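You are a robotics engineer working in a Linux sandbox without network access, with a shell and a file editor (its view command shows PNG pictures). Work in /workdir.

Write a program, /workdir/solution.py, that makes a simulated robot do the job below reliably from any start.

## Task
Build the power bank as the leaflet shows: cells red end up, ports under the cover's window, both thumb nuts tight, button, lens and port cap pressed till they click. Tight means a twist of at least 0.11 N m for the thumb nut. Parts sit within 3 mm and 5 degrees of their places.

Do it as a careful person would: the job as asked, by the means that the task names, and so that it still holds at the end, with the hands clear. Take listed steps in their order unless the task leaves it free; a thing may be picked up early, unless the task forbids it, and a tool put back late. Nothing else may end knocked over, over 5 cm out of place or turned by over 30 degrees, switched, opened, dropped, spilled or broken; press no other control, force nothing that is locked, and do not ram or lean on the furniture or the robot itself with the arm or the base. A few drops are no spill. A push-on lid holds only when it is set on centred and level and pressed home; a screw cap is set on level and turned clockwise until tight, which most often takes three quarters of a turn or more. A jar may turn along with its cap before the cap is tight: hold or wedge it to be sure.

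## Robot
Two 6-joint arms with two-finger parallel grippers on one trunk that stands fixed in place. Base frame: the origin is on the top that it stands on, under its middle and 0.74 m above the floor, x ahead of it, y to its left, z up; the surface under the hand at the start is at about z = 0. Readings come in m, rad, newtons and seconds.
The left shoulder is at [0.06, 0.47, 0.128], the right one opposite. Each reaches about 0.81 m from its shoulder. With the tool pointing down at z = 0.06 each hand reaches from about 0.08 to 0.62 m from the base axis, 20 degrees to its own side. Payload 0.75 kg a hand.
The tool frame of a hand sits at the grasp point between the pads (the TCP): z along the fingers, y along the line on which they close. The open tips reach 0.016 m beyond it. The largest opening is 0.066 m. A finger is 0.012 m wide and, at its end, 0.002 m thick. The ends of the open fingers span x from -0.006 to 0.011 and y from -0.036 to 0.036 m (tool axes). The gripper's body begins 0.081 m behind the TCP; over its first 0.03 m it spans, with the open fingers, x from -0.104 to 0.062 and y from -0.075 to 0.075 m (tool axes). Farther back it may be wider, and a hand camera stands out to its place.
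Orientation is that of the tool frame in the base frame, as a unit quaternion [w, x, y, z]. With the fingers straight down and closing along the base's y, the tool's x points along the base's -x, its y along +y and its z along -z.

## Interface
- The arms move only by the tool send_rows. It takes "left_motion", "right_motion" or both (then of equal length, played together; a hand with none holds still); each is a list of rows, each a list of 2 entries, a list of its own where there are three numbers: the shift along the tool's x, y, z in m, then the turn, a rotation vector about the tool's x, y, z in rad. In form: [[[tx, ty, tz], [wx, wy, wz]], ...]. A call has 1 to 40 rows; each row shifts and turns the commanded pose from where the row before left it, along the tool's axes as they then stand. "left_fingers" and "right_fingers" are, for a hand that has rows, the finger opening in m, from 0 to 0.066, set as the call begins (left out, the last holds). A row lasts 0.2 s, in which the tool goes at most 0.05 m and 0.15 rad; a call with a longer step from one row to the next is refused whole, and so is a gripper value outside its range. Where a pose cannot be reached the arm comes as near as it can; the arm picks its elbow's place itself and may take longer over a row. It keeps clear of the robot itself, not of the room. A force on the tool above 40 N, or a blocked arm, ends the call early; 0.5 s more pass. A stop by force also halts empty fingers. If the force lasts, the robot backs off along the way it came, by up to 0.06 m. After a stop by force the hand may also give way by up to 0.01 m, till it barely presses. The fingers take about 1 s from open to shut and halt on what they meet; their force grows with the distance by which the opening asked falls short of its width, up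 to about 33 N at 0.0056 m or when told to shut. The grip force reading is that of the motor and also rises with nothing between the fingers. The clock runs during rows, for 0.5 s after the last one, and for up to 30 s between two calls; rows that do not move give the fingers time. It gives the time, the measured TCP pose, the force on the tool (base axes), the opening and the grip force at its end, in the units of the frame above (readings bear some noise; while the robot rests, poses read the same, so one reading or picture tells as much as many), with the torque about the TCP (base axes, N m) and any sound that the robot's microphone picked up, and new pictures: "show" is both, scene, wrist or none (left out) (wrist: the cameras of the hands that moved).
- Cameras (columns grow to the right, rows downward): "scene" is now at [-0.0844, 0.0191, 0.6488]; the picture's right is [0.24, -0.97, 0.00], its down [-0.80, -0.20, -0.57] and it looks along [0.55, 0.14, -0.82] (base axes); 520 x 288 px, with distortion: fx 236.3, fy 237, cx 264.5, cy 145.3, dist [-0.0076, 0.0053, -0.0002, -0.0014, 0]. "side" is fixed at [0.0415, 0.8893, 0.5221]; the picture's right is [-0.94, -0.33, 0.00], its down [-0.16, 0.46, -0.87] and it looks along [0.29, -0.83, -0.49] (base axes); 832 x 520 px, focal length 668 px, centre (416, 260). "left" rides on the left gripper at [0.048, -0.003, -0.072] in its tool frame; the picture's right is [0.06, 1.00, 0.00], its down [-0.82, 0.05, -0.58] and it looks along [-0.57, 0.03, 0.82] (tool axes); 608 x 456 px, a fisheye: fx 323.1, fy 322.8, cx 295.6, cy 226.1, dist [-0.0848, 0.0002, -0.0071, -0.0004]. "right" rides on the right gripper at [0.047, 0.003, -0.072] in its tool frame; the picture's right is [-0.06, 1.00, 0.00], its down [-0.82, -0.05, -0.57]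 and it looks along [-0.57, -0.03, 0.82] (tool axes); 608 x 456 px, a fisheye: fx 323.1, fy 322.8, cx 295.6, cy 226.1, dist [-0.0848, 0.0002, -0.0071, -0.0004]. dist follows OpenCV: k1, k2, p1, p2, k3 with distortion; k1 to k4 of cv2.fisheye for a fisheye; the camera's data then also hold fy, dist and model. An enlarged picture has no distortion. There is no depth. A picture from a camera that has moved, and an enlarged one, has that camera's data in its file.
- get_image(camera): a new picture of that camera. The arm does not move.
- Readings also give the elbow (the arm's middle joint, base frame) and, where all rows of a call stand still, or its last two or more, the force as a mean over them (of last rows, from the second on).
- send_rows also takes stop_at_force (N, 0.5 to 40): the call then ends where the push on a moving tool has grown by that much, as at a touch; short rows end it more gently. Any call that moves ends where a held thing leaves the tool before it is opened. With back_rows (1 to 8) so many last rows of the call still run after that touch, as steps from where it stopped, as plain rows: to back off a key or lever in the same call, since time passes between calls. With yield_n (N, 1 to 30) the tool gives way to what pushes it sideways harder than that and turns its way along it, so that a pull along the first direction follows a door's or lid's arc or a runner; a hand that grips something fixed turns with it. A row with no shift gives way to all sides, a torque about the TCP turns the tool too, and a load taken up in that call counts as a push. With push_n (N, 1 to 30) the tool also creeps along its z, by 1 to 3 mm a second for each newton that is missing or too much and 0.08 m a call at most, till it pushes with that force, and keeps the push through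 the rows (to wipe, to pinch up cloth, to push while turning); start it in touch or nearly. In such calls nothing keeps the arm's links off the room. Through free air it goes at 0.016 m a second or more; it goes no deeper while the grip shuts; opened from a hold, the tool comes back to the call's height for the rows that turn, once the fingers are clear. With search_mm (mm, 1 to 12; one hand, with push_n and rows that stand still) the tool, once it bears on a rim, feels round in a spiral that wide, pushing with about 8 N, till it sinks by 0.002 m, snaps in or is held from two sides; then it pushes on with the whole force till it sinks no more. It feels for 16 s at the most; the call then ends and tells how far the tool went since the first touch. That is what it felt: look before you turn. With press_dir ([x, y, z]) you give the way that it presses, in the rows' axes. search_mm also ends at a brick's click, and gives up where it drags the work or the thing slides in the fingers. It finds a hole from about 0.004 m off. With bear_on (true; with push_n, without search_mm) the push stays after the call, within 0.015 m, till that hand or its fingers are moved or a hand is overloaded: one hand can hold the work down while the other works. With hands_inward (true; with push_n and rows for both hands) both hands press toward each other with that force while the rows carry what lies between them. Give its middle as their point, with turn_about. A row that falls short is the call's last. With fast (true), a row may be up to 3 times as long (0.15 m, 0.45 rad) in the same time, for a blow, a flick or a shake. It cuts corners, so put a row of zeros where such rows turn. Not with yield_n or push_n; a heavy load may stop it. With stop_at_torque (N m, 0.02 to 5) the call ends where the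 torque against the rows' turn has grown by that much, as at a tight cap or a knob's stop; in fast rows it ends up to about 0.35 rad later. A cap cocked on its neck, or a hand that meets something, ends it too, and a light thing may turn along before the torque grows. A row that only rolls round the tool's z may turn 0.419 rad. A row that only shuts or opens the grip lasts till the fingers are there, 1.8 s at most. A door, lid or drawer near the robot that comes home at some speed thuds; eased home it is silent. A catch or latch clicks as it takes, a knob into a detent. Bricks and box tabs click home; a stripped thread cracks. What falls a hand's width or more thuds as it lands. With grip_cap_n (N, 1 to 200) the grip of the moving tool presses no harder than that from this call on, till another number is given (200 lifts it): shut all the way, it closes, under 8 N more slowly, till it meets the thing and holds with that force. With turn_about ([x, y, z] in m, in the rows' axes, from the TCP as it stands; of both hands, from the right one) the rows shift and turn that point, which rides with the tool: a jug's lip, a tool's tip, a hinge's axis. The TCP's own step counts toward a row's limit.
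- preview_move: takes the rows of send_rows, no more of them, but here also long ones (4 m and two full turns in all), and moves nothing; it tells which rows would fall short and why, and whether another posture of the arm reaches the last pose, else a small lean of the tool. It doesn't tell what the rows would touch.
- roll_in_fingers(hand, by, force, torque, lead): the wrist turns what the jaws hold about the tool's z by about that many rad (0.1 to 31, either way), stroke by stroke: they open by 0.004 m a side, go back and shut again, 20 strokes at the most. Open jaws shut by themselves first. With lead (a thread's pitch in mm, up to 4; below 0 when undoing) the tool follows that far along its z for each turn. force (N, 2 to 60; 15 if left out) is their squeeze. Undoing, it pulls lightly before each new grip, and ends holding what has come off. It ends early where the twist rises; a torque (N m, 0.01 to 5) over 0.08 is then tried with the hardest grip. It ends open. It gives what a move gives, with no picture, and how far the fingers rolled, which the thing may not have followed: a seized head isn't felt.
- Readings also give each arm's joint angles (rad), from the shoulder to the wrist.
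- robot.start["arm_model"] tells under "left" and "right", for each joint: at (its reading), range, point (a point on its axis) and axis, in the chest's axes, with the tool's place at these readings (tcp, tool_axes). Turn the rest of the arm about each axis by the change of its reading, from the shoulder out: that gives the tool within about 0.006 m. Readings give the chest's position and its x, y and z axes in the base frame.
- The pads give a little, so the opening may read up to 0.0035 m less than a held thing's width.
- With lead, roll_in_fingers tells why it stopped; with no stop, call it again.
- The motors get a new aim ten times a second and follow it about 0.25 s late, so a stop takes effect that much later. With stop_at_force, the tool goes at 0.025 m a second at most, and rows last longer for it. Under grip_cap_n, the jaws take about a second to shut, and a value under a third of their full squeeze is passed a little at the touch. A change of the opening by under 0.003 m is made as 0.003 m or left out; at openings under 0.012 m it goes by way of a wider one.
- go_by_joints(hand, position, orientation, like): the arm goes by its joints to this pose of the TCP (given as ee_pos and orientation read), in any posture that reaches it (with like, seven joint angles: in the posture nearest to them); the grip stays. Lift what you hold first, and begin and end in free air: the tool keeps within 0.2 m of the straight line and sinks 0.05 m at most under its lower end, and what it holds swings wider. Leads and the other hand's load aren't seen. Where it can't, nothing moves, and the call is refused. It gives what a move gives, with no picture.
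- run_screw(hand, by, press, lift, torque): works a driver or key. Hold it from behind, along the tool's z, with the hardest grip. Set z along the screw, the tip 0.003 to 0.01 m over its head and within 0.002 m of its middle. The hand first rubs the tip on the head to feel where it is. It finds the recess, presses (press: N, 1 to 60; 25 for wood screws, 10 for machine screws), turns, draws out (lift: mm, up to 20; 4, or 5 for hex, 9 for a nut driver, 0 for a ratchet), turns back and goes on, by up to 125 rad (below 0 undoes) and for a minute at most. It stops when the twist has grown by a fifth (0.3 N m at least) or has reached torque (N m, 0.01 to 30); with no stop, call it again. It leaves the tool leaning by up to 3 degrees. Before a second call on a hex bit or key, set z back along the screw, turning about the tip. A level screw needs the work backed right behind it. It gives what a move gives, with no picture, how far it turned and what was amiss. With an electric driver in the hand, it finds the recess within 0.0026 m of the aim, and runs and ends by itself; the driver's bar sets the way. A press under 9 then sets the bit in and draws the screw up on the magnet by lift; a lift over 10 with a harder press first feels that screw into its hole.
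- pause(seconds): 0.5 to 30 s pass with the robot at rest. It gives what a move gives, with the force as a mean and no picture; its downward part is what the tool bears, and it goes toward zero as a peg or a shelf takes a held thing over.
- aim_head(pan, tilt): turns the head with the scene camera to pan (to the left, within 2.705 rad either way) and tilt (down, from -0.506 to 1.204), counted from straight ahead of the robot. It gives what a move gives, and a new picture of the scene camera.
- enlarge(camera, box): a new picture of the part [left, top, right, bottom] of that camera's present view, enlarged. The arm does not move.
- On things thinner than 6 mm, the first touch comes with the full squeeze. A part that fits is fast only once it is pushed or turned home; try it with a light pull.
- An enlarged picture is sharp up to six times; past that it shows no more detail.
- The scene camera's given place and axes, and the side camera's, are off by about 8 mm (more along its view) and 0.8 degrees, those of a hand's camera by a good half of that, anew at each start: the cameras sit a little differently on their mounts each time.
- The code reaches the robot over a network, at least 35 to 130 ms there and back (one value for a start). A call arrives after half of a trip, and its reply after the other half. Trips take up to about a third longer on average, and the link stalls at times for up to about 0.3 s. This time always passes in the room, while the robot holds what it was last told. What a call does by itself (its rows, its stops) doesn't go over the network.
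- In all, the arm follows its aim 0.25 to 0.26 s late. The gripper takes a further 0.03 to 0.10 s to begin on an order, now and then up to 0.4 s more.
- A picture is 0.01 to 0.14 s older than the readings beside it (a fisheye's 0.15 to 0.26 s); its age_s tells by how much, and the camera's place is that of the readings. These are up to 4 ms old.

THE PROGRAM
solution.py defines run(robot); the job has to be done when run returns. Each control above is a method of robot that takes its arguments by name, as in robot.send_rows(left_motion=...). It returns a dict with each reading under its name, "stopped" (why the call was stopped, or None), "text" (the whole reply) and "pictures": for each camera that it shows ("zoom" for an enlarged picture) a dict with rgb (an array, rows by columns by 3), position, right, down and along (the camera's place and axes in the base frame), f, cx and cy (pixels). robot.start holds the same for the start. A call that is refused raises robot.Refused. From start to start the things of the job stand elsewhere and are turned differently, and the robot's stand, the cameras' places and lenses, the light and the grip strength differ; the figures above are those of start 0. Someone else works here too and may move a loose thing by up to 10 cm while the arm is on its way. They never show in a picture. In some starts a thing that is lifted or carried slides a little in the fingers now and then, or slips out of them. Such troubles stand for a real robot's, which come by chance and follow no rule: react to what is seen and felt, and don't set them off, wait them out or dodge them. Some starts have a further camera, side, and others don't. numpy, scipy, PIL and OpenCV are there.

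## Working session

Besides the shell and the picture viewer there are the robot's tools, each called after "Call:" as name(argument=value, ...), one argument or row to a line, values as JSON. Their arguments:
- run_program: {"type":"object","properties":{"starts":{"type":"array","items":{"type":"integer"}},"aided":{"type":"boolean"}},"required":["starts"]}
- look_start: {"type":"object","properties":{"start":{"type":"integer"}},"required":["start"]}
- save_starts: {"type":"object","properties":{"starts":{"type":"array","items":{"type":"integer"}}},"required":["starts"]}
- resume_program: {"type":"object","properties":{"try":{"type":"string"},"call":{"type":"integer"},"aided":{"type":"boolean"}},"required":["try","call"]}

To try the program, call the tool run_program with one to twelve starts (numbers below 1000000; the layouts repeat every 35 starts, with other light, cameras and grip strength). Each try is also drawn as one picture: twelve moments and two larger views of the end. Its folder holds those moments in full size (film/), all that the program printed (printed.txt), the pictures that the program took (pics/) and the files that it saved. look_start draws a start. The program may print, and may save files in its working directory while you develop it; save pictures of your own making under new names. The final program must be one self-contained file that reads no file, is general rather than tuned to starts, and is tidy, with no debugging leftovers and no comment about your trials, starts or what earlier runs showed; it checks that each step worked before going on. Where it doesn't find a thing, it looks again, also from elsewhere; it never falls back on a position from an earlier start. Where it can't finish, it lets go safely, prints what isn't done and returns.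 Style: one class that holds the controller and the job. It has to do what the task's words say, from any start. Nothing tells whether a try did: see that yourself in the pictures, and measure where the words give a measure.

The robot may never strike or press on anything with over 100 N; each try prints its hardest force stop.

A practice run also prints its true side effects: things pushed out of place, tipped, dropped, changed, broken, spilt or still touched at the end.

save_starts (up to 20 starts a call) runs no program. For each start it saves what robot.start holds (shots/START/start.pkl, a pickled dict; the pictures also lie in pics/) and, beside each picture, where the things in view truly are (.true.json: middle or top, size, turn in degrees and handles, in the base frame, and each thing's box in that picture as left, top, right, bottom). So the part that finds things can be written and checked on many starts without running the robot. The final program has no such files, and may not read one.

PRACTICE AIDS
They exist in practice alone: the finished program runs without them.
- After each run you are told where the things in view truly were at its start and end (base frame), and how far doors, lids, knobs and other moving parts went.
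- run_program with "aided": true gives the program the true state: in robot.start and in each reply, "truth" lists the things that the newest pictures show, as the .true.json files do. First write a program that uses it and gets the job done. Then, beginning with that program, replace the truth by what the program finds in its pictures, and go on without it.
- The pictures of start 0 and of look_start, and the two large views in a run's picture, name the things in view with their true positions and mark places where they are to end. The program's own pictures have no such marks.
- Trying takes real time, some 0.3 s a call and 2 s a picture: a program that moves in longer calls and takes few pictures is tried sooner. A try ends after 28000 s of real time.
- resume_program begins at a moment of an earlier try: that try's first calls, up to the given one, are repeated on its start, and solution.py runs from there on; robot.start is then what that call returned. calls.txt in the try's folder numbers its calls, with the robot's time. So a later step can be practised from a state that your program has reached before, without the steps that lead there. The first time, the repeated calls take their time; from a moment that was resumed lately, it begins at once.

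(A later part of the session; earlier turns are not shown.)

```bash
cd /workdir; cat src/a_geom.py
```

```text
"""Builds the power bank of the leaflet with two soft arms and their hand cameras.

All places are in the frame of the kit's mat (z up, the long sides along y). The
head camera finds the mat roughly; each hand camera then calibrates its own arm
against the mat. Every part is found by its colour and measured by fitting its
edges, once where it lies and once more in the hand.
"""
from contextlib import suppress
from itertools import zip_longest
from types import SimpleNamespace

import cv2
import numpy as np
from scipy.spatial import KDTree
from scipy.spatial.transform import Rotation

MM = 0.001
DEG = np.pi / 180
UP = np.array([0.0, 0.0, 1.0])
AROUND = np.r_[np.eye(3), -np.eye(3)]

# ---------------------------------------------------------------- frames


def frame(place=(0, 0, 0), turn=(0, 0, 0)):
    """A rigid transform from a place and a rotation vector."""
    pose = np.eye(4)
    pose[:3, :3] = cv2.Rodrigues(np.array(turn, float))[0]
    pose[:3, 3] = place
    return pose


def shifted(pose, x=0.0, y=0.0, z=0.0):
    return frame((x, y, z)) @ pose


def inverse(pose):
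    out = np.eye(4)
    out[:3, :3] = pose[:3, :3].T
    out[:3, 3] = -out[:3, :3] @ pose[:3, 3]
    return out


def turn_of(pose):
    return Rotation.from_matrix(pose[:3, :3]).as_rotvec()


def yaw_of(pose):
    return np.arctan2(pose[1, 0] - pose[0, 1], pose[0, 0] + pose[1, 1])


def tilt_of(pose):
    return np.arccos(np.clip(pose[2, 2], -1, 1))


def gap(start, end):
    """The shift and the turn from one pose to another, in the axes they are given in."""
    return np.r_[end[:3, 3] - start[:3, 3], turn_of(end[:3, :3] @ start[:3, :3].T)]


def step(start, end):
    """The same in the axes of the first pose."""
    return gap(np.eye(4), inverse(start) @ end)


def between(start, end, part):
    shift, turn = np.split(gap(start, end) * part, 2)
    pose = frame(turn=turn) @ start
    pose[:3, 3] = start[:3, 3] + shift
    return pose


def carried(pose, points):
    return np.asarray(points) @ pose[:3, :3].T + pose[:3, 3]


def slopes(function, values):
    """The pose that a function gives and its derivative by each of the values."""
    pose = function(values)
    columns = [gap(pose, function(values + 1e-6 * unit)) for unit in np.eye(len(values))]
    return pose, np.array(columns).T / 1e-6


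def tool_pose(place, yaw, lean=0.0, tip=0.0):
    """Fingers down. At yaw 0 the camera is on the -x side; a lean lowers it."""
    return frame(place, (0, 0, yaw)) @ frame(turn=(0, np.pi - lean, 0)) @ frame(turn=(tip, 0, 0))


# ---------------------------------------------------------------- the arms

SHOULDER = np.array([0.06, 0.47, 0.1268])
UPPER_ARM = (0.05955, 0.0, 0.3)
FOREARM, HAND = 0.3, 0.1985
JOINT_LOW = np.array([-2.9, -1.7, 0.25, -2.8, 0.25, -2.95])
JOINT_HIGH = np.array([2.9, 1.15, 3.0, 2.8, 2.15, 2.95])
OPEN, LEAST_CHANGE = 0.066, 0.003         # of the fingers' opening
PAD = np.array([0.0025, 0.0, 0.011])      # where the fingers touch what they hold, in the tool frame
TIP = np.array([0.0025, 0.0, 0.0165])     # and the middle of their ends
FINGER_CORNERS = np.array([(x, y, z) for z, xs, ys in ((16.5, (-4.5, 9.5), (0, 2.8)), (-28, (-24, 25), (2.5, 22)),
                                                       (-50, (-29, 30), (3.5, 27))) for x in xs for y in ys]) * MM
HAND_CORNERS = np.array([(x, y, z) for xs, ys, z in (((0.03, 0.064), 0.02, -0.068), ((-0.104, 0.062), 0.075, -0.081))
                         for x in xs for y in (ys, -ys)])


def forward(side, q):
    """The tool's pose in the robot's base frame at six joint angles. Side is 1 for left and -1 for right."""
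    pose = frame(SHOULDER * (1, side, 1), (0, 0, -side * q[0])) @ frame(turn=(0, q[1], 0))
    pose = pose @ frame(UPPER_ARM, (0, q[2], 0)) @ frame((0, 0, FOREARM), (0, 0, -side * q[3]))
    return pose @ frame(turn=(0, q[4], 0)) @ frame((0, 0, HAND), (0, 0, -side * q[5]))


def joints_for(side, pose):
    """The reverse: the joint angles, with the elbow up."""
    wrist = pose[:3, 3] - HAND * pose[:3, 2] - SHOULDER * (1, side, 1)
    upper, kink = np.linalg.norm(UPPER_ARM), np.arctan2(UPPER_ARM[0], UPPER_ARM[2])
    bend = np.arccos(np.clip((wrist @ wrist - upper ** 2 - FOREARM ** 2) / (2 * upper * FOREARM), -1, 1))
    heading = np.arctan2(wrist[1], wrist[0])
    shoulder = (np.arctan2(np.hypot(wrist[0], wrist[1]), wrist[2]) - kink
                - np.arctan2(FOREARM * np.sin(bend), upper + FOREARM * np.cos(bend)))
    forearm = frame(turn=(0, 0, heading)) @ frame(turn=(0, shoulder + bend + kink, 0))
    rest = forearm[:3, :3].T @ pose[:3, :3]
    return np.array([-side * heading, shoulder, bend + kink, -side * np.arctan2(rest[1, 2], rest[0, 2]),
                     np.arccos(np.clip(rest[2, 2], -1, 1)), -side * np.arctan2(rest[2, 1], -rest[2, 0])])


def friction_lag(side, q, way):
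    """How far each joint stays behind its aim after moving the given way (-1, 0 or 1)."""
    radius = np.linalg.norm((forward(side, q)[:3, 3] - SHOULDER * (1, side, 1))[:2])
    width = np.array([0.003, 0.003 + 0.038 * radius, 0.008, 0.0025, 0.004, 0.0035])
    return way * width - (0, 0.052 * radius, 0.007, 0, 0, 0)


def finger_points(opening):
    """The corners of the two fingers, in the tool frame."""
    corners = FINGER_CORNERS + (0, opening / 2, 0)
    return corners, corners * (1, -1, 1)


def foot_clearance(side, q, opening):
    """How much farther the hand is from its arm's foot than the robot demands."""
    spheres = [(0, 0, 0.03), (0, opening / 2, -0.049), (0, -opening / 2, -0.049), (-0.007, 0, -0.114)]
    points = carried(forward(side, q), spheres)
    return (np.linalg.norm(points - (0.052, side * SHOULDER[1], 0.039), axis=1) - (0.126, 0.159, 0.159, 0.194)).min()


def hand_distance(points, narrowest, widest):
    """How far points in the tool frame are from the hand, as its fingers go between two openings."""
    x, y, back = points[:, 0], np.abs(points[:, 1]), TIP[2] - points[:, 2]
    fingers = np.max([-back, 0.92 * (np.abs(x - PAD[0]) - 0.007 - np.minimum(0.42 * back, 0.023)),
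                      narrowest / 2 - y, 0.92 * (y - widest / 2 - 0.0028 - 0.43 * back)], axis=0)
    camera = np.max([0.0845 - back, np.abs(x - 0.047) - 0.017, y - 0.02], axis=0)
    body = np.max([0.0975 - back, np.abs(x + 0.021) - 0.083, y - 0.075], axis=0)
    return np.min([fingers, camera, body], axis=0)


# ---------------------------------------------------------------- cameras


def make_view(picture, pose, hidden=()):
    """A picture with its lens and pose. Hidden holds corner sets, in the camera's frame, of what blocks it."""
    model = picture.get("model")
    view = SimpleNamespace(
        pose=pose, any_step=0.0, model=model, dist=picture.get("dist"), rgb=np.asarray(picture["rgb"], np.uint8),
        focal=np.array([picture["f"], picture.get("fy", picture["f"])]),
        centre=np.array([picture["cx"], picture["cy"]], float))
    view.smooth = cv2.GaussianBlur(view.rgb.astype(np.float32), (0, 0), 0.7)
    view.clear = np.zeros(view.rgb.shape[:2], np.uint8)
    view.clear[3:-3, 3:-3] = 1
    if model == "fisheye":
        rows, columns = np.indices(view.clear.shape)
        view.clear[np.hypot(columns - view.centre[0], rows - view.centre[1]) > 0.92 * view.focal[0]] = 0
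    for corners in hidden:
        hide(view, corners)
    return view


def hide(view, corners):
    """Masks out what lies behind the hull of these points of the camera's frame."""
    corners = corners[corners[:, 2] > 0.01]
    if len(corners) > 2:
        order = cv2.convexHull((corners[:, :2] / corners[:, 2:]).astype(np.float32), returnPoints=False)[:, 0]
        border = np.linspace(corners[order], corners[np.roll(order, -1)], 8, endpoint=False, axis=1).reshape(-1, 3)
        cv2.fillPoly(view.clear, [np.clip(pixels(view, border, np.eye(4)), -9999, 9999).astype(np.int32)], 0)


def conceal(views, points):
    for view in views:
        hide(view, carried(inverse(view.pose), points))


def given_pose(picture):
    pose = frame(picture["position"])
    axes = np.array([picture["right"], picture["down"], picture["along"]]).T
    pose[:3, :3] = Rotation.from_matrix(axes).as_matrix()
    return pose


def pixels(view, points, pose=None):
    """Where points appear in a view."""
    local = carried(inverse(view.pose if pose is None else pose), points)
    if view.model == "fisheye":
        off_axis = np.maximum(np.hypot(local[..., 0], local[..., 1]), 1e-9)
        angle = np.minimum(np.arctan2(off_axis, local[..., 2]), 1.3)
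        flat = local[..., :2] * (angle * np.polyval([*view.dist[::-1], 1], angle ** 2) / off_axis)[..., None]
    else:
        flat = local[..., :2] / np.maximum(local[..., 2:], 1e-3)
        if view.model == "radial":
            flat = flat * np.polyval([*view.dist[1::-1], 1], np.minimum((flat ** 2).sum(-1, keepdims=True), 4))
    return flat * view.focal + view.centre


def sample(image, spots, blend=cv2.INTER_LINEAR):
    grid = spots.reshape(len(spots), -1, 2).astype(np.float32)
    return cv2.remap(image, grid, None, blend).reshape(spots.shape[:-1] + image.shape[2:])


def in_sight(view, spots):
    return sample(view.clear, spots, cv2.INTER_NEAREST) > 0


# ---------------------------------------------------------------- edges
# An edge sample is a row of twelve: its place, its direction, the way to the inside,
# and the colour by which the inside exceeds the outside.

BRIGHT = np.array([0.33, 0.33, 0.33])
REDDER = np.array([1.0, 0.0, 0.0])
WARM = np.array([0.7, 0.0, -0.7])
RED = np.array([0.7, -0.7, 0.0])
GREEN = np.array([0.0, 0.7, -0.7])
BLACK = np.array([0.0, -0.5, -0.8])


def edge_rows(places, directions, inward, colour):
    return np.hstack([np.broadcast_to(column, np.shape(places)) for column in (places, directions, inward, colour)])


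def circle(radius, count=24, centre=(0, 0)):
    """A plan outline: points and their outward normals."""
    angles = (np.arange(count) + 0.5) * 2 * np.pi / count
    outward = np.c_[np.cos(angles), np.sin(angles), np.zeros(count)]
    return radius * outward + (*centre, 0), outward


def rectangle(half_x, half_y, spacing=3 * MM, centre=(0, 0), corner=1 * MM):
    points, normals = [], []
    for outward, reach, half in (((1, 0), half_x, half_y), ((0, 1), half_y, half_x),
                                 ((-1, 0), half_x, half_y), ((0, -1), half_y, half_x)):
        for along in np.linspace(corner - half, half - corner, max(2, int(2 * half / spacing))):
            points.append((outward[0] * reach - outward[1] * along, outward[1] * reach + outward[0] * along, 0))
            normals.append((*outward, 0))
    return np.array(points) + (*centre, 0), np.array(normals, float)


def rim(outline, height, colour):
    """The edge samples of a level outline."""
    points, outward = outline
    return edge_rows(points + height * UP, np.cross(UP, outward), -outward, colour)


def silhouette(outline, bottom, top, colour, eye, fillet=0.0):
    """The upper and lower border of an upright prism with rounded edges, as the eye sees it."""
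    points, outward = outline
    out, borders = ((eye - points) * outward).sum(1), []
    for height, way in ((top, 1), (bottom, -1)):
        over = way * (eye[2] - height)
        slant = np.arctan2(np.abs(out), abs(over))[:, None]
        edges = rim(outline, height, colour)
        edges[:, :3] += fillet * ((np.cos(slant) - 1) * outward + way * (np.sin(slant) - 1) * UP)
        edges[:, 6:9] -= way * UP
        borders.append(edges[(out > 0) != (over > 0)])
    return np.vstack(borders)


def flanks(radius, bottom, top, colour, eye, count=12, centre=(0, 0)):
    """The two sides of an upright cylinder, as the eye sees them."""
    toward = eye[:2] - centre
    distance = np.linalg.norm(toward)
    if distance < 1.5 * radius:
        return np.zeros((0, 12))
    angles = np.arctan2(toward[1], toward[0]) + np.arccos(radius / distance) * np.repeat((1, -1), count)
    outward = np.c_[np.cos(angles), np.sin(angles), 0 * angles]
    heights = np.tile(np.linspace(bottom, top, count), 2)[:, None]
    return edge_rows(radius * outward + (*centre, 0) + heights * UP, UP, -outward, colour)


def cylinder(radius, bottom, top, colour, eye, fillet=0.0, centre=(0, 0)):
    count = int(np.clip((top - bottom) / (1.5 * MM), 3, 20))
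    return np.vstack([silhouette(circle(radius, 32, centre), bottom, top, colour, eye, fillet),
                      flanks(radius, bottom + MM, top - MM, colour, eye, count, centre)])


def block(half_x, half_y, bottom, top, colour, eye, rounding=0.2 * MM):
    """The outline of an upright block with rounded corners, as the eye sees it."""
    edges = [silhouette(rectangle(half_x, half_y, corner=rounding + MM), bottom, top, colour, eye)]
    for corner in ((1, 1), (1, -1), (-1, 1), (-1, -1)):
        sides = flanks(rounding, bottom + MM, top - MM, colour, eye, int((top - bottom) / (3 * MM)),
                       (np.array([half_x, half_y]) - rounding) * corner)
        edges.append(sides[np.all(sides[:, 6:8] * corner < 0, axis=1)])
    return np.vstack(edges)


def clear_of(edges, eye, radius, bottom, top):
    """The samples that the eye sees neither before nor behind an upright cylinder."""
    sight = (eye - edges[:, :3]) / np.linalg.norm(eye - edges[:, :3], axis=1, keepdims=True)
    line = edges[:, None, :3] + np.linspace(-0.02, 0.02, 41)[:, None] * sight[:, None]
    inside = (np.hypot(line[..., 0], line[..., 1]) < radius) & (line[..., 2] > bottom) & (line[..., 2] < top)
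    return edges[~inside.any(axis=1)]


def past(edges, eye, half_x, half_y, height):
    """The samples that the eye sees neither before nor behind a level rectangle."""
    crossings = edges[:, :2] + (eye[:2] - edges[:, :2]) * (height - edges[:, 2:3]) / (eye[2] - edges[:, 2:3])
    return edges[np.any(np.abs(crossings) > (half_x, half_y), axis=1)]


def placed(pose, edges):
    """Edge samples, carried to a pose."""
    turn = pose[:3, :3].T
    return np.hstack([carried(pose, edges[:, :3]), edges[:, 3:6] @ turn, edges[:, 6:9] @ turn, edges[:, 9:]])


def edges_in(view, model, pose):
    """The model's samples that the view shows, with their pixels and their inward normals there."""
    camera = inverse(pose) @ view.pose
    edges = model(camera[:3, 3])
    spots = pixels(view, edges[:, :3], camera)
    seen = in_sight(view, spots) & ((edges[:, :3] - camera[:3, 3]) @ camera[:3, 2] > 0.02)
    edges, spots = edges[seen], spots[seen]
    along = pixels(view, edges[:, :3] + 1e-4 * edges[:, 3:6], camera) - spots
    inward = pixels(view, edges[:, :3] + 1e-4 * edges[:, 6:9], camera) - spots
    normals = along[:, ::-1] * (1, -1) / (np.linalg.norm(along, axis=1, keepdims=True) + 1e-12)
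    return edges, spots, normals * np.sign((normals * inward).sum(1, keepdims=True))


def nearest_steps(view, edges, spots, normals, reach):
    """For each sample, how far along its normal the picture has its colour step, and whether it has one."""
    offsets = np.arange(-np.ceil(reach) - 1.5, np.ceil(reach) + 1.6, 0.5)
    lines = spots[:, None] + offsets[:, None] * normals[:, None]
    profile = sample(view.smooth, lines)
    change, offsets = profile[:, 4:] - profile[:, :-4], offsets[2:-2]
    rise = np.maximum((change * edges[:, None, 9:]).sum(2), view.any_step * np.linalg.norm(change, axis=2))
    weighted = np.sqrt(np.maximum(rise, 0)) * np.exp(-0.3 * (offsets / reach) ** 2)
    peak = (rise[:, 1:-1] >= rise[:, :-2]) & (rise[:, 1:-1] >= rise[:, 2:])
    best = np.argmax(weighted[:, 1:-1] * peak, axis=1) + 1
    each = np.arange(len(edges))
    before, top, after = rise[each, best - 1], rise[each, best], rise[each, best + 1]
    found = peak[each, best - 1] & (top > 5)
    return offsets[best] + 0.25 * (before - after) / np.minimum(before - 2 * top + after, -1e-6), found


def edge_misses(views, model, pose, pixel_reach, reach):
    """For the samples that have an edge within reach: how each moves with the pose, its miss and
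    the reach, in pixels. Also gives the number of samples in sight."""
    found_rows, total = [np.zeros((0, 8))], 0
    for view in views:
        edges, spots, normals = edges_in(view, model, pose)
        if len(edges):
            camera = inverse(pose) @ view.pose
            distance = np.median(np.linalg.norm(edges[:, :3] - camera[:3, 3], axis=1))
            width = pixel_reach + reach * view.focal[0] / distance
            miss, found = nearest_steps(view, edges, spots, normals, width)
            moved = pixels(view, edges[:, None, :3] + 1e-5 * np.eye(3), camera) - spots[:, None]
            slope = (moved * normals[:, None]).sum(2) / 1e-5
            found_rows.append(np.c_[slope, np.cross(edges[:, :3], slope), miss, np.full(len(miss), width)][found])
            total += len(edges)
    rows = np.vstack(found_rows)
    return rows[:, :6], rows[:, 6], rows[:, 7], total


def fit(views, model, pose, spread, reach):
    """Fits a model's pose to the views, from a pose that is off by about spread (six, in the mat's axes).

    Reach is how far off the edges may be at first. Gives the pose, the information that the pictures
    hold about it, the share of the model's samples that have an edge, and their lead over the others.
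    """
    axes = np.kron(np.eye(2), pose[:3, :3])
    first, prior = pose, axes.T @ np.diag(np.asarray(spread, float) ** -2) @ axes
    for narrowing in (1, 0.7, 0.45, 0.3, 0.15, 0.05, 0):
        rows, misses, widths, _ = edge_misses(views, model, pose, 1.5, 0.15 * MM + narrowing * reach)
        change, so_far = np.zeros(6), step(first, pose)
        for _ in range(4):
            weights = 1 / (1 + (4 * (misses - rows @ change) / widths) ** 2) / (0.3 * widths) ** 2
            information = rows.T @ (rows * weights[:, None])
            change = np.linalg.solve(information + prior, rows.T @ (weights * misses) - prior @ so_far)
        pose = pose @ frame(change[:3], change[3:])
    _, misses, widths, total = edge_misses(views, model, pose, 1.0, 0.5 * MM)
    hits = (np.abs(misses) < 0.6 * widths).sum()
    return SimpleNamespace(pose=pose, information=information, count=total,
                           share=hits / max(total, 12), lead=2 * hits - total)


def scan(view, model, poses, reach, count=4):
    """Slides each pose over the table by up to reach and gives the poses whose edges match best."""
    distance = np.linalg.norm(poses[0][:3, 3] - view.pose[:3, 3])
    pitch = max(1.5 * distance / view.focal[0], reach / 18)
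    blur = pitch * view.focal[0] / distance
    image = cv2.GaussianBlur(view.smooth, (0, 0), 0.7 * blur)
    axis = np.arange(-np.ceil(reach / pitch), np.ceil(reach / pitch) + 1) * pitch
    shifts = np.array([(x, y, 0) for x in axis for y in axis])
    ranked = []
    for pose in poses:
        edges, _, normals = edges_in(view, model, pose)
        thin = slice(None, None, 1 + len(edges) // 250)
        edges, normals = placed(pose, edges[thin]), normals[thin]
        if len(edges) < 6:
            continue
        spots = pixels(view, edges[:, None, :3] + shifts)
        across = 1.2 * blur * normals[:, None]
        rise = ((sample(image, spots + across) - sample(image, spots - across)) * edges[:, None, 9:]).sum(2)
        score = (np.tanh(rise / 25) * in_sight(view, spots)).mean(0).reshape(len(axis), -1).astype(np.float32)
        for index in np.flatnonzero(score == cv2.dilate(score, np.ones((5, 5)))):
            ranked.append((score.flat[index], shifted(pose, *shifts[index])))
    return [pose for _, pose in sorted(ranked, key=lambda entry: -entry[0])[:count]]


def grid(low, high, grain, height=0.0):
    xs, ys = np.meshgrid(np.arange(low[0], high[0], grain), np.arange(low[1], high[1], grain), indexing="ij")
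    return np.dstack([xs, ys, np.full_like(xs, height)])


def mosaic(views, places):
    """The colours of places, mostly from the nearest and steepest views, and which of the places are in sight."""
    total, weights = 0.0, 0.0
    for view in views:
        spots, ray = pixels(view, places), view.pose[:3, 3] - places
        weight = in_sight(view, spots) * (ray @ view.pose[:3, 2] < 0) * (ray[..., 2] / (ray ** 2).sum(2)) ** 3
        total, weights = total + weight[..., None] * sample(view.smooth, spots), weights + weight
    return total / (weights[..., None] + 1e-9), weights > 0


def matches(views, model, rests, floor, count):
    """Tries a model, in each of its resting poses, all over the floor (a grid of places) and gives
    the best matches of its outline, as seen from above, with the mosaic at the outline's height."""
    grain, margin, size = floor[1, 0, 0] - floor[0, 0, 0], 55, floor.shape[:2]
    gradients, rises = {}, {}
    best, chosen = np.zeros(size, np.float32), np.zeros(size, int)
    for index, rest in enumerate(rests):
        edges = placed(rest, model(carried(inverse(rest), UP)))
        edges = edges[np.abs(edges[:, 5]) < 0.7]
        edges = edges[::1 + len(edges) // 130]
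        level = round(np.median(edges[:, 2]) / (4 * MM))
        if level not in gradients:
            colours, shown = mosaic(views, floor + 4 * MM * level * UP)
            inside = cv2.erode(shown.astype(np.uint8), np.ones((3, 3)))[..., None]
            gradients[level] = [slope * inside for slope in np.gradient(colours, axis=(0, 1))]
        score = np.zeros(size, np.float32)
        normals = np.cross(edges[:, 3:6], UP)
        normals *= np.sign((normals * edges[:, 6:9]).sum(1, keepdims=True))
        headings = np.round(np.arctan2(normals[:, 1], normals[:, 0]) / (np.pi / 8)) % 16 * np.pi / 8
        for (i, j), heading, colour in zip(np.round(edges[:, :2] / grain).astype(int) + margin, headings, edges[:, 9:]):
            key = level, heading, tuple(colour)
            if key not in rises:
                rise = (np.cos(heading) * gradients[level][0] + np.sin(heading) * gradients[level][1]) @ colour
                rises[key] = np.pad(np.tanh(rise / 12).astype(np.float32), margin)
            score += rises[key][i:i + size[0], j:j + size[1]]
        score /= len(edges)
        chosen[score > best] = index
        best = np.maximum(best, score)
    peaks = np.argwhere((best == cv2.dilate(best, np.ones((9, 9)))) & (best > 0.1))
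    peaks = peaks[np.argsort(-best[tuple(peaks.T)])[:count]]
    return [(best[i, j], shifted(rests[chosen[i, j]], *floor[i, j])) for i, j in peaks]
```

```bash
cd /workdir; cat src/b_kit.py
```

```text
# ---------------------------------------------------------------- the kit
# A part's frame lies in the middle of its underside, with z up and y along its length.

MAT_LOW, MAT_HIGH, MAT_TOP = np.array([0.208, -0.140]), np.array([0.478, 0.480]), 0.008
BASE = np.array([0.308, 0.170, 0.016])            # the middle of the base plate's top
RODS = ((0, 0.052), (0, -0.052))                  # from the middle of any part of the stack
ROD_TOP = 0.1235
HOLES = [(x * 0.0106, y * 0.0106) for x in (1, -1) for y in (-3, -1, 1, 3)]
WINDOW, BUTTON_POST, LENS_POST = (0, 0.018), (0, -0.012), (0, -0.030)
PORTS = ((0, 0.0261), (0, 0.0101))
RESTS = {"plate": (0.251, 0.010, 0.020), "board": (0.331, 0.010, 0.020), "cover": (0.418, 0.010, 0.020)}
SOCKETS = [(x, y) for x in (0.248, 0.300) for y in (0.29, 0.34, 0.39, 0.44)]
PINS = [(x, -0.092) for x in (0.243, 0.288, 0.333, 0.378)]
LEANS = (0, 8, -8, 16, -16, 24, -24)              # of the hand on a part, in degrees
FALLEN = 20 * DEG                                 # the tilt from which a part no longer counts as standing


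def bore(radius, height, eye, end, centre=(0, 0)):
    """The mouth of a bore in a part's top (end 1) or underside (end -1), if the eye sees it well."""
    steep = end * (eye[2] - height) > 0.35 * np.hypot(*eye[:2])
    return rim(circle(radius, 16, centre), height, -BRIGHT)[:16 * steep]


def cage_edges(eye):
    mouths = [bore(9.4 * MM, (20 + 20 * end) * MM, eye, end, hole) for hole in HOLES for end in (1, -1)]
    return np.vstack([block(23 * MM, 44 * MM, 0, 40 * MM, REDDER, eye), *mouths])


def cell_edges(eye):
    top = 64.4 * MM
    edges = [cylinder(9.15 * MM, 0, top, GREEN, eye, 1 * MM)]
    if eye[2] > 70 * MM:
        edges += [rim(circle(7 * MM), top, RED), silhouette(circle(3.65 * MM, 16), top, 65 * MM, -RED, eye)]
    return np.vstack(edges)


def plate_edges(eye):
    return np.vstack([silhouette(rectangle(22 * MM, 57 * MM), 0, 4 * MM, WARM, eye)]
                     + [rim(rectangle(4.1 * MM, 38.15 * MM, centre=(x, 0)), 4 * MM, -WARM) for x in (-0.0106, 0.0106)]
                     + [rim(circle(2.45 * MM, 10, rod), 4 * MM, -REDDER) for rod in RODS])


def spacer_edges(eye):
    ends = [bore(2.23 * MM, (6 + 5 * end) * MM, eye, end) for end in (1, -1)]
    return np.vstack([cylinder(6.03 * MM, 0, 12.05 * MM, REDDER, eye, 0.55 * MM), *ends])


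def board_edges(eye):
    chips = (((14.1, -7.2), (5.4, 5.4), 5.6), ((0.2, -12.3), (3.9, 3.9), 7.2), ((-13.7, -23.3), (4.05, 5.05), 2.6))
    return np.vstack([silhouette(rectangle(*np.multiply(half, MM), 1.3 * MM, np.multiply(centre, MM)),
                                 1.6 * MM, top * MM, BLACK, eye) for centre, half, top in chips]
                     + [rim(rectangle(7.1 * MM, 2.7 * MM, 1.3 * MM, port), 11.5 * MM, REDDER) for port in PORTS]
                     + [rim(circle(2.45 * MM, 12, rod), 1.6 * MM, -BRIGHT) for rod in RODS])


def case_edges(eye):
    mouths = [rim(rectangle(27 * MM, 59 * MM, corner=3 * MM), end, -REDDER)
              for end in (0, 92 * MM) if (eye[2] - end) * (end - MM) > 0]
    return np.vstack([block(29 * MM, 61 * MM, 0, 92 * MM, WARM, eye, 3 * MM), *mouths])


def cover_edges(eye):
    return np.vstack([silhouette(rectangle(29 * MM, 61 * MM, corner=2 * MM), 0, 5 * MM, BLACK, eye, 1.2 * MM),
                      cylinder(3.05 * MM, 5.2 * MM, 10.5 * MM, BRIGHT, eye, 0.2 * MM, BUTTON_POST),
                      cylinder(4.5 * MM, 5.2 * MM, 10.5 * MM, BRIGHT, eye, 0.2 * MM, LENS_POST)])


def nut_edges(eye):
    return np.vstack([clear_of(cylinder(8.9 * MM, 3 * MM, 13 * MM, WARM, eye, 0.3 * MM), eye, 5.5 * MM, 0, 3 * MM),
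                      clear_of(cylinder(5.5 * MM, 0, 3 * MM, WARM, eye, 0.2 * MM), eye, 9 * MM, 3 * MM, 13 * MM),
                      bore(2.28 * MM, 13 * MM, eye, 1), bore(2.28 * MM, 0, eye, -1)])


def cap_edges(eye):
    rib, grey = rectangle(5.9 * MM, 11.7 * MM, 2 * MM, corner=2 * MM), np.array([1.0, 0.0, -0.4])
    flange = silhouette(rectangle(11.5 * MM, 17.9 * MM, 1.5 * MM), 4.1 * MM, 6.2 * MM, grey, eye, 0.6 * MM)
    foot = rim(rib, 6.2 * MM, -BRIGHT)
    return np.vstack([past(flange, eye, 6.4 * MM, 12.2 * MM, 15.8 * MM),
                      past(silhouette(rib, 6 * MM, 15.8 * MM, grey, eye, 1 * MM), eye, 12 * MM, 18.4 * MM, 6.2 * MM),
                      foot[((foot[:, :3] - eye) * foot[:, 6:9]).sum(1) > 0.3 * eye[2]]])


def button_edges(eye):
    return np.vstack([cylinder(6.45 * MM, 0, 12.15 * MM, RED, eye, 1.1 * MM), bore(3.2 * MM, 0.7 * MM, eye, -1)])


def lens_edges(eye):
    return np.vstack([cylinder(7.95 * MM, 0, 12.15 * MM, WARM, eye, 1 * MM), bore(4.7 * MM, 0.7 * MM, eye, -1)])


def rod_edges(eye, rods=RODS):
    """The threaded ends of the rods, with their round tips, in the base's frame."""
    edges, angles = [], np.linspace(0.05, 0.95, 12)[:, None] * np.pi
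    for rod in rods:
        middle = np.array([*rod, ROD_TOP - BASE[2] - 2 * MM])
        sight = (middle - eye) / np.linalg.norm(middle - eye)
        across = np.cross(sight, UP) / np.hypot(*sight[:2])
        outward = np.cos(angles) * across + np.sin(angles) * np.cross(across, sight)
        edges += [edge_rows(middle + 2 * MM * outward, np.cross(sight, outward), -outward, BRIGHT),
                  flanks(2 * MM, middle[2] - 9 * MM, middle[2], BRIGHT, eye, 6, rod)]
    return np.vstack(edges)


def leaflet_edges(_):
    """The middle of the line on which the leaflet stands."""
    return edge_rows(np.outer(np.linspace(-0.15, 0.15, 30), (0, 1, 0)), (0, 1, 0), (0.47, 0, 0.88), REDDER)


def border_edges(eye):
    middle, half = (MAT_LOW + MAT_HIGH) / 2, (MAT_HIGH - MAT_LOW) / 2
    border = silhouette(rectangle(*half, 8 * MM, middle, 15 * MM), 0, MAT_TOP, -GREEN, eye, 2 * MM)
    border[border[:, 6] > 0.5, 9:] = (-0.4, -0.5, 0.9)
    return border


def mat_edges(eye):
    """What lies fixed on the mat before the work begins: its border, the base's contacts and rods, the plate."""
    dots = np.vstack([rim(circle(5.1 * MM, 12, hole), 0, BRIGHT) for hole in HOLES])
    base = [dots[np.abs(dots[:, 7]) < 0.8]] + [flanks(2 * MM, 0.03, 0.1, WARM, eye - BASE, 16, rod) for rod in RODS]
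    return np.vstack([border_edges(eye), placed(frame(BASE), np.vstack(base)),
                      placed(frame(RESTS["plate"]), plate_edges(eye - RESTS["plate"]))])


def skin(outline, bottom, top, spacing=4 * MM):
    """Points on the sides of an upright prism."""
    heights = np.linspace(bottom, top, int((top - bottom) / spacing) + 2)
    return np.vstack([outline[0] + height * UP for height in heights])


def grip(width, height, angle, along=0.0, pad=PAD, yaw=-90, across=0.0):
    """The hand's pose on a part, closing along the part's x and leaning from its z by an angle, and its cost."""
    pose = tool_pose((across, along, height), yaw * DEG, angle * DEG) @ frame(-np.array(pad))
    cost = 0.03 * abs(along) + 0.2 * (pad[2] - PAD[2]) + 0.3 * abs(pad[0] - PAD[0])
    return SimpleNamespace(pose=pose, width=width, cost=cost)


def kind(name, edges, size, height, width=None, turns=None, hue=None, slack=0, leans=LEANS):
    """A kind of part. Size is a diameter and a height, or three lengths, in mm. The fingers take it at height and
    span width there. Turns is how many times round it looks the same, hue its shares of red, green and blue,
    and slack how far from its middle it may be held."""
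    size, round_part = np.array(size) * MM, len(size) == 2
    outline = circle(size[0] / 2, 20) if round_part else rectangle(*size[:2] / 2, corner=0)
    flips = [frame((0, 0, size[-1]), (0, np.pi, 0))] * (edges in (cage_edges, spacer_edges, case_edges))
    turns, width = turns or (24 if round_part else 2), width * MM if width else size[0]
    return SimpleNamespace(
        name=name, edges=edges, round=round_part, height=size[-1], half=size[[0, -2]] / 2, hue=hue,
        width=width, turns=turns, skin=skin(outline, 0, size[-1]),
        alike=[flip @ frame(turn=(0, 0, 2 * np.pi * turn / turns))
               for flip in [np.eye(4)] + flips for turn in range(turns)],
        grips=[grip(width, (height + (height > 5) * abs(lean) / 16) * MM, lean, along * MM, yaw=yaw)
               for along in sorted({0, slack, -slack}) for lean in leans for yaw in (-90, 90)[:1 + (turns == 1)]]
        + [grip(width, height * MM, 0, pad=PAD + (aside, 0, 0)) for aside in (-2.5 * MM, 2.5 * MM) if round_part])


CAGE = kind("cage", cage_edges, (46, 88, 40), 32, slack=21)
CELL = kind("cell", cell_edges, (18.3, 65), 59, leans=(0, 8, 16, 24))      # the camera has to see its side
PLATE = kind("plate", plate_edges, (44, 114, 4), 2)
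SPACER = kind("spacer", spacer_edges, (12, 12), 7.5, hue=(33, 33, 33))
BOARD = kind("board", board_edges, (44, 114, 1.6), 0.8, turns=1)
CASE = kind("case", case_edges, (58, 122, 92), 82, slack=25)
COVER = kind("cover", cover_edges, (58, 122, 5), 2.5, turns=1)
NUT = kind("thumb nut", nut_edges, (18, 13), 9, hue=(46, 38, 15))
CAP = kind("port cap", cap_edges, (23, 36, 16), 13, width=12, hue=(29, 32, 38))
BUTTON = kind("button", button_edges, (13, 12), 7.5, hue=(60, 20, 20))
LENS = kind("lens", lens_edges, (16, 12), 7.5, hue=(42, 39, 18))
NUT.skin = np.vstack([skin(circle(5.5 * MM, 20), 0, 0)[:20], skin(circle(9 * MM, 20), 3 * MM, NUT.height)])
FLAT, BOXES = (COVER, PLATE, BOARD), (CAGE, CASE)

# Further grips, to get a part out of a tight place: along the cap's rib, on the cover's posts, the board's ports
# and the plate's middle bar, and on a flat part with the very tips. A nut is turned on the axis of the wrist.
CAP.grips += [grip(24 * MM, (13 + abs(lean) / 16) * MM, lean, yaw=0) for lean in LEANS]
COVER.grips += [grip(25.5 * MM, (11.2 + abs(lean) / 16) * MM, lean, -21.7 * MM, yaw=yaw)
                for lean in LEANS[:5] for yaw in (0, 180)]
BOARD.grips += [grip(21.4 * MM, 10 * MM, lean, 18.1 * MM, yaw=yaw) for lean in LEANS for yaw in (0, 180)]
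PLATE.grips += [grip(11.5 * MM, 2 * MM, 0, along * MM, (PAD[0], 0, 0.015)) for along in (0, 25, -25)]
for flat in FLAT:
    flat.grips += [grip(flat.width, 0.4 * flat.height, 0, pad=(PAD[0], 0, 0.0162 - 0.4 * flat.height), yaw=yaw)
                   for yaw in (-90, 90)]
SCREWING = grip(NUT.width, 10.5 * MM, 0, pad=PAD * UP)


def resting(kind, yaw, tilt=0, lift=0.0):
    """A part's pose with its middle over the origin and its lowest point at the lift. Angles are in degrees."""
    pose = frame(turn=(0, 0, yaw * DEG)) @ frame(turn=(tilt * DEG, 0, 0)) @ frame(-kind.height / 2 * UP)
    return shifted(pose, z=lift - carried(pose, kind.skin)[:, 2].min())


def standing(kind, lifts=(0.0,)):
    yaws = range(0, 360 // kind.turns, 15 if kind.round else 4)
    return [resting(kind, yaw, 0, lift) for lift in lifts for yaw in yaws]


def toppled(kind, tilt=90, spacing=30):
    return [resting(kind, yaw, tilt) for yaw in range(0, 360, spacing)]


def on_its_side(kind, tilt=90, yaws=range(0, 180, 9)):
    """The poses of a box that has tipped over its long edge."""
    tipped = frame(turn=(0, tilt * DEG, 0)) @ frame(-kind.height / 2 * UP)
    return [frame(-carried(tipped, kind.skin)[:, 2].min() * UP, (0, 0, yaw * DEG)) @ tipped for yaw in yaws]


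def middle_of(kind, pose):
    return carried(pose, kind.height / 2 * UP)


def turning_grips(kind, angles, anywhere=False):
    """Grips across a round part that does not stand, some with the very ends of the fingers. It is taken at its
    waist to stand it up (a cell near its red end), and anywhere to shift it."""
    waists = (8 * MM if kind is NUT else kind.height / 2) + np.array((0, 3, -3) if anywhere else [0]) * MM
    reaches = (0.011, 0.014, 0.0165)
    if kind is CELL:
        waists, reaches = (0.033, 0.02, 0.046, 0.006, 0.059) if anywhere else [0.046], (0.011, 0.0135)
    grips = [grip(kind.width, waist, way * angle, pad=(PAD[0], 0, reach))
             for waist in waists for angle in angles for way in (1, -1) for reach in reaches]
    for each in grips:
        each.cost += 0.03 * abs(carried(each.pose, PAD)[2] - waists[0])
    return grips


def grips_for(kind, pose):
    """The grips on a part as it lies. A fallen case is taken by the wall in its mouth, a cage by its faces."""
    if tilt_of(pose) < FALLEN or kind in FLAT or kind is CAP:
        return kind.grips
    if kind.round:
        return turning_grips(kind, (90,), anywhere=True)
    if kind is CASE:
        return [grip(2 * MM, 83 * MM, way * angle, wall * MM, yaw=0, across=way * 12 * MM)
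                for angle in (30, 38) for way in (1, -1) for wall in (60, -60)]
    grips = [grip(kind.height, 38 * MM, lean, along * MM) for lean in LEANS[:5] for along in (0, 21, -21)]
    for each in grips:
        each.pose = inverse(on_its_side(kind)[0]) @ each.pose
    return grips


def aslant(kind, pose):
    """The slant of a flat part that lies with one edge on something, and grips that reach down to its low edge."""
    slant = frame(turn=turn_of(frame(turn=(0, 0, -yaw_of(pose))) @ pose))
    low, high = np.percentile(carried(slant, kind.skin), (0, 100), axis=0)
    slant = shifted(slant, *-(low + high)[:2] / 2, -low[2])
    grips = [grip(high[0] - low[0], 0, lean, yaw=yaw) for lean in LEANS for yaw in (-90, 90)]
    for each in grips:
        each.pose = inverse(slant) @ shifted(each.pose, z=-carried(each.pose, FINGER_CORNERS)[:, 2].min())
    return slant, grips


# What is sought, from large to small: a kind, the ways it may rest, its hue, and whether it takes a close look.
SOUGHT = ([(CASE, standing(CASE), None, False), (CASE, on_its_side(CASE), None, True),
           (CAGE, standing(CAGE), None, False), (CAGE, on_its_side(CAGE), None, True)]
          + [(kind, standing(kind, (0.012, 0.0)), None, False) for kind in FLAT]
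          + [(CELL, standing(CELL), None, False), (CELL, toppled(CELL, 90, 6)[:30], (23, 47, 29), True),
             (CAP, standing(CAP)[::2], CAP.hue, True)]
          + [(kind, standing(kind) + toppled(kind), kind.hue, True) for kind in (BUTTON, LENS, NUT, SPACER)])

# What stands on the mat for good: the rods, the base in its nest, the sockets, rests and pins, and the mat's edge.
# Beside it: the phones and their cables.
FIXTURES = np.vstack(
    [skin(circle(2 * MM, 6, BASE[:2] + rod), BASE[2], ROD_TOP) for rod in RODS]
    + [skin(rectangle(0.04, 0.072, centre=BASE[:2]), MAT_TOP, 0.02)]
    + [skin(circle(0.012, 20, socket), MAT_TOP, 0.024, 0.01) for socket in SOCKETS]
    + [skin(rectangle(0.013, 0.003, centre=(x, y + end)), MAT_TOP, z)
       for x, y, z in RESTS.values() for end in (-0.034, 0.034)]
    + [skin(circle(2 * MM, 6, pin), MAT_TOP, 0.017) for pin in PINS]
    + [rectangle(*(MAT_HIGH - MAT_LOW) / 2 - inset, 2 * MM, (MAT_HIGH + MAT_LOW) / 2)[0] + (MAT_TOP - drop) * UP
       for inset, drop in ((0, 2 * MM), (2 * MM, 0))]
    + [skin(rectangle(0.09, 0.04, 0.004, (0.525, -0.209)), 0.004, 0.024, 0.006),
       skin(rectangle(0.093, 0.036, 0.004, (0.293, -0.214)), 0.003, 0.005)])
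LETTERING = skin(rectangle(0.006, 0.08, centre=(0.22, 0.17)), MAT_TOP, MAT_TOP)
ARM_FOOT = np.vstack([skin(circle(0.1, 90), 0.004, 0.02, 0.01), skin(circle(0.06, 50), 0.02, 0.15, 0.01)])


def floor_under(points):
    return MAT_TOP * np.all((points[..., :2] > MAT_LOW) & (points[..., :2] < MAT_HIGH), axis=-1)


def before_leaflet(foot, points):
    """How far points are at least in front of the leaflet, which leans back from its foot, or to its right."""
    return np.maximum(carried(inverse(foot), points) @ (-0.88, 0, 0.38), -0.1 - points[:, 1])


def settled(kind, pose):
    """The pose, put level and down on the floor where it is nearly so."""
    tilt, level = tilt_of(pose) / DEG, 90 * round(tilt_of(pose) / DEG / 90)
    if tilt > 2.5 and not kind.round:
        return pose
    if abs(tilt - level) < 7:
        tilt = level
    rest = resting(kind, (np.arctan2(pose[0, 2], -pose[1, 2]) if kind.round else yaw_of(pose)) / DEG, tilt)
    place = np.subtract(*(carried(each, 0.8 * kind.height * UP) for each in (pose, rest)))
    place[2] = next((floor for floor in (0, MAT_TOP) if abs(place[2] - floor) < 2.5 * MM), place[2])
    return shifted(rest, *place)


def stage(kind, place, height, entry, guide=None, drop=0, crowd=0):
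    """A step of the leaflet. Heights are in mm over the base plate: that of the part's underside at the end, and
    where it first meets its guide. Guide gives the edges, in the base's frame, that show past the held part.
    A part with a drop is let go that much above its seat, where the fingers have no room. Crowd is how far
    its neighbours rise above the entry, and bite how far it has to sink to count as in."""
    bite = 4.5 if kind is CELL else 0.4 * min(entry - height, 8)
    return SimpleNamespace(kind=kind, seat=frame((*place, height * MM)), entry=(entry - height) * MM, guide=guide,
                           drop=drop * MM, crowd=crowd * MM, bite=bite * MM)


def hole_guide(hole):
    return lambda eye: rim(circle(9.4 * MM, 40, hole), 40 * MM, -BRIGHT)


def rod_guide(rod):
    return lambda eye: rod_edges(eye, [rod])


def cover_guide(eye):
    return placed(frame(92 * MM * UP), cover_edges(eye - 92 * MM * UP))


STAGES = ([stage(CAGE, (0, 0), 0, 5)]
          + [stage(CELL, hole, 0, 40, hole_guide(hole), drop=12, crowd=25) for hole in HOLES]
          + [stage(PLATE, (0, 0), 65, 107.5)]
          + [stage(SPACER, rod, 69, 107.5, rod_guide(rod)) for rod in RODS]
          + [stage(BOARD, (0, 0), 81, 107.5), stage(CASE, (0, 0), 0, 82.5), stage(COVER, (0, 0), 92, 107.5, drop=7.5)]
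          + [stage(NUT, rod, 97, 107.5, rod_guide(rod), drop=5) for rod in RODS]
          + [stage(BUTTON, BUTTON_POST, 97, 103, cover_guide), stage(LENS, LENS_POST, 97, 103, cover_guide, crowd=7),
             stage(CAP, WINDOW, 93, 97, cover_guide, crowd=13)])
SNAPPING = (BUTTON, LENS, CAP)


# ---------------------------------------------------------------- telling the parts


def same_place(part, kind, pose, tolerance):
    return np.linalg.norm((middle_of(part.kind, part.pose) - middle_of(kind, pose))[:2]) < tolerance


def loose_part(kind, found):
    """The part that a fit shows, if the fit is good."""
    return SimpleNamespace(kind=kind, pose=settled(kind, found.pose), sure=True) if found.share > 0.52 else None


def likeness(views, kind, pose, hue):
    """How well the colour of a part's upper side agrees with a hue, from 0 to 1."""
    points = carried(pose, kind.skin)
    points = points[points[:, 2] > points[:, 2].max() - 2 * MM]
    colour = np.median(mosaic(views, 0.35 * points.mean(0) + 0.65 * points[None])[0][0], axis=0)
    return np.exp(-np.sum((100 * colour / (colour.sum() + 1) - hue) ** 2) / 150)


def candidates(views, kind, rests, hue, floor, count):
    """The likeliest poses for so many parts of a kind, with a few to spare."""
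    if not count:
        return []
    rated = [(score * (likeness(views, kind, pose, hue) if hue else 1), pose)
             for score, pose in matches(views, kind.edges, rests, floor, 30 if hue else count + 2)]
    rated.sort(key=lambda entry: -entry[0])
    return [pose for score, pose in rated[:count + 3] if score > (0.35 if hue else 0.25)]


def refit(views, kind, pose):
    """Rates a pose by each view on its own, since the views disagree by what the arm's calibration misses."""
    fits = [fit([view], kind.edges, pose, (0.001, 0.001, 0.0002, 0.01, 0.01, 0.04), 1.5 * MM) for view in views]
    return SimpleNamespace(pose=pose, share=np.mean([each.share for each in fits]),
                           lead=sum(each.lead for each in fits))


def ways_to_rest(kind, pose):
    """The ways in which a part may rest if it is seen at about this pose."""
    if kind is CELL:
        heading = np.arctan2(pose[0, 2], -pose[1, 2]) / DEG
        return [resting(kind, heading + turn, 90) for turn in (0, 180)] + standing(kind)
    if kind.round:
        upside_down = [] if kind is SPACER else [resting(kind, 0, 180)]
        return standing(kind) + toppled(kind) + upside_down + (toppled(kind, 43, 45) if kind is NUT else [])
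    upright = [resting(kind, yaw_of(pose) / DEG + turn) for turn in (-8, 0, 8)]
    return upright + (on_its_side(kind) if kind in BOXES else [])


def identify(views, kind, pose, note):
    """Tries the ways in which a part, or one of a like colour, may rest at about this pose, and gives the best."""
    guesses, middle, doubt = [], middle_of(kind, pose), 0.04 if kind in BOXES else 0.006
    floors = {float(floor_under(middle + 0.008 * side)) for side in AROUND}
    spread = (0.003, 0.003, 0.0015, 0.06, 0.06, 0.2)
    for each in (NUT, LENS) if kind is NUT or kind is LENS else (kind,):
        for rest in ways_to_rest(each, pose):
            for floor in floors:
                for start in scan(views[0], each.edges, [shifted(rest, *middle[:2], floor)], doubt, 1):
                    guesses.append((each, fit(views, each.edges, start, spread, doubt / 4)))
    guesses.sort(key=lambda guess: -guess[1].lead)
    guesses = [(each, refit(views, each, settled(each, found.pose))) for each, found in guesses[:10]]
    guesses.sort(key=lambda guess: -guess[1].lead)
    note("identify", kind.name, middle * 1000, ["%s t%.0f y%.0f z%.0f %.2f %d" % (k.name[:4], tilt_of(f.pose) / DEG, np.arctan2(f.pose[0, 2], -f.pose[1, 2]) / DEG, 1000 * middle_of(k, f.pose)[2], f.share, f.lead) for k, f in guesses[:5]])
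    return loose_part(*guesses[0]) if guesses else None
```

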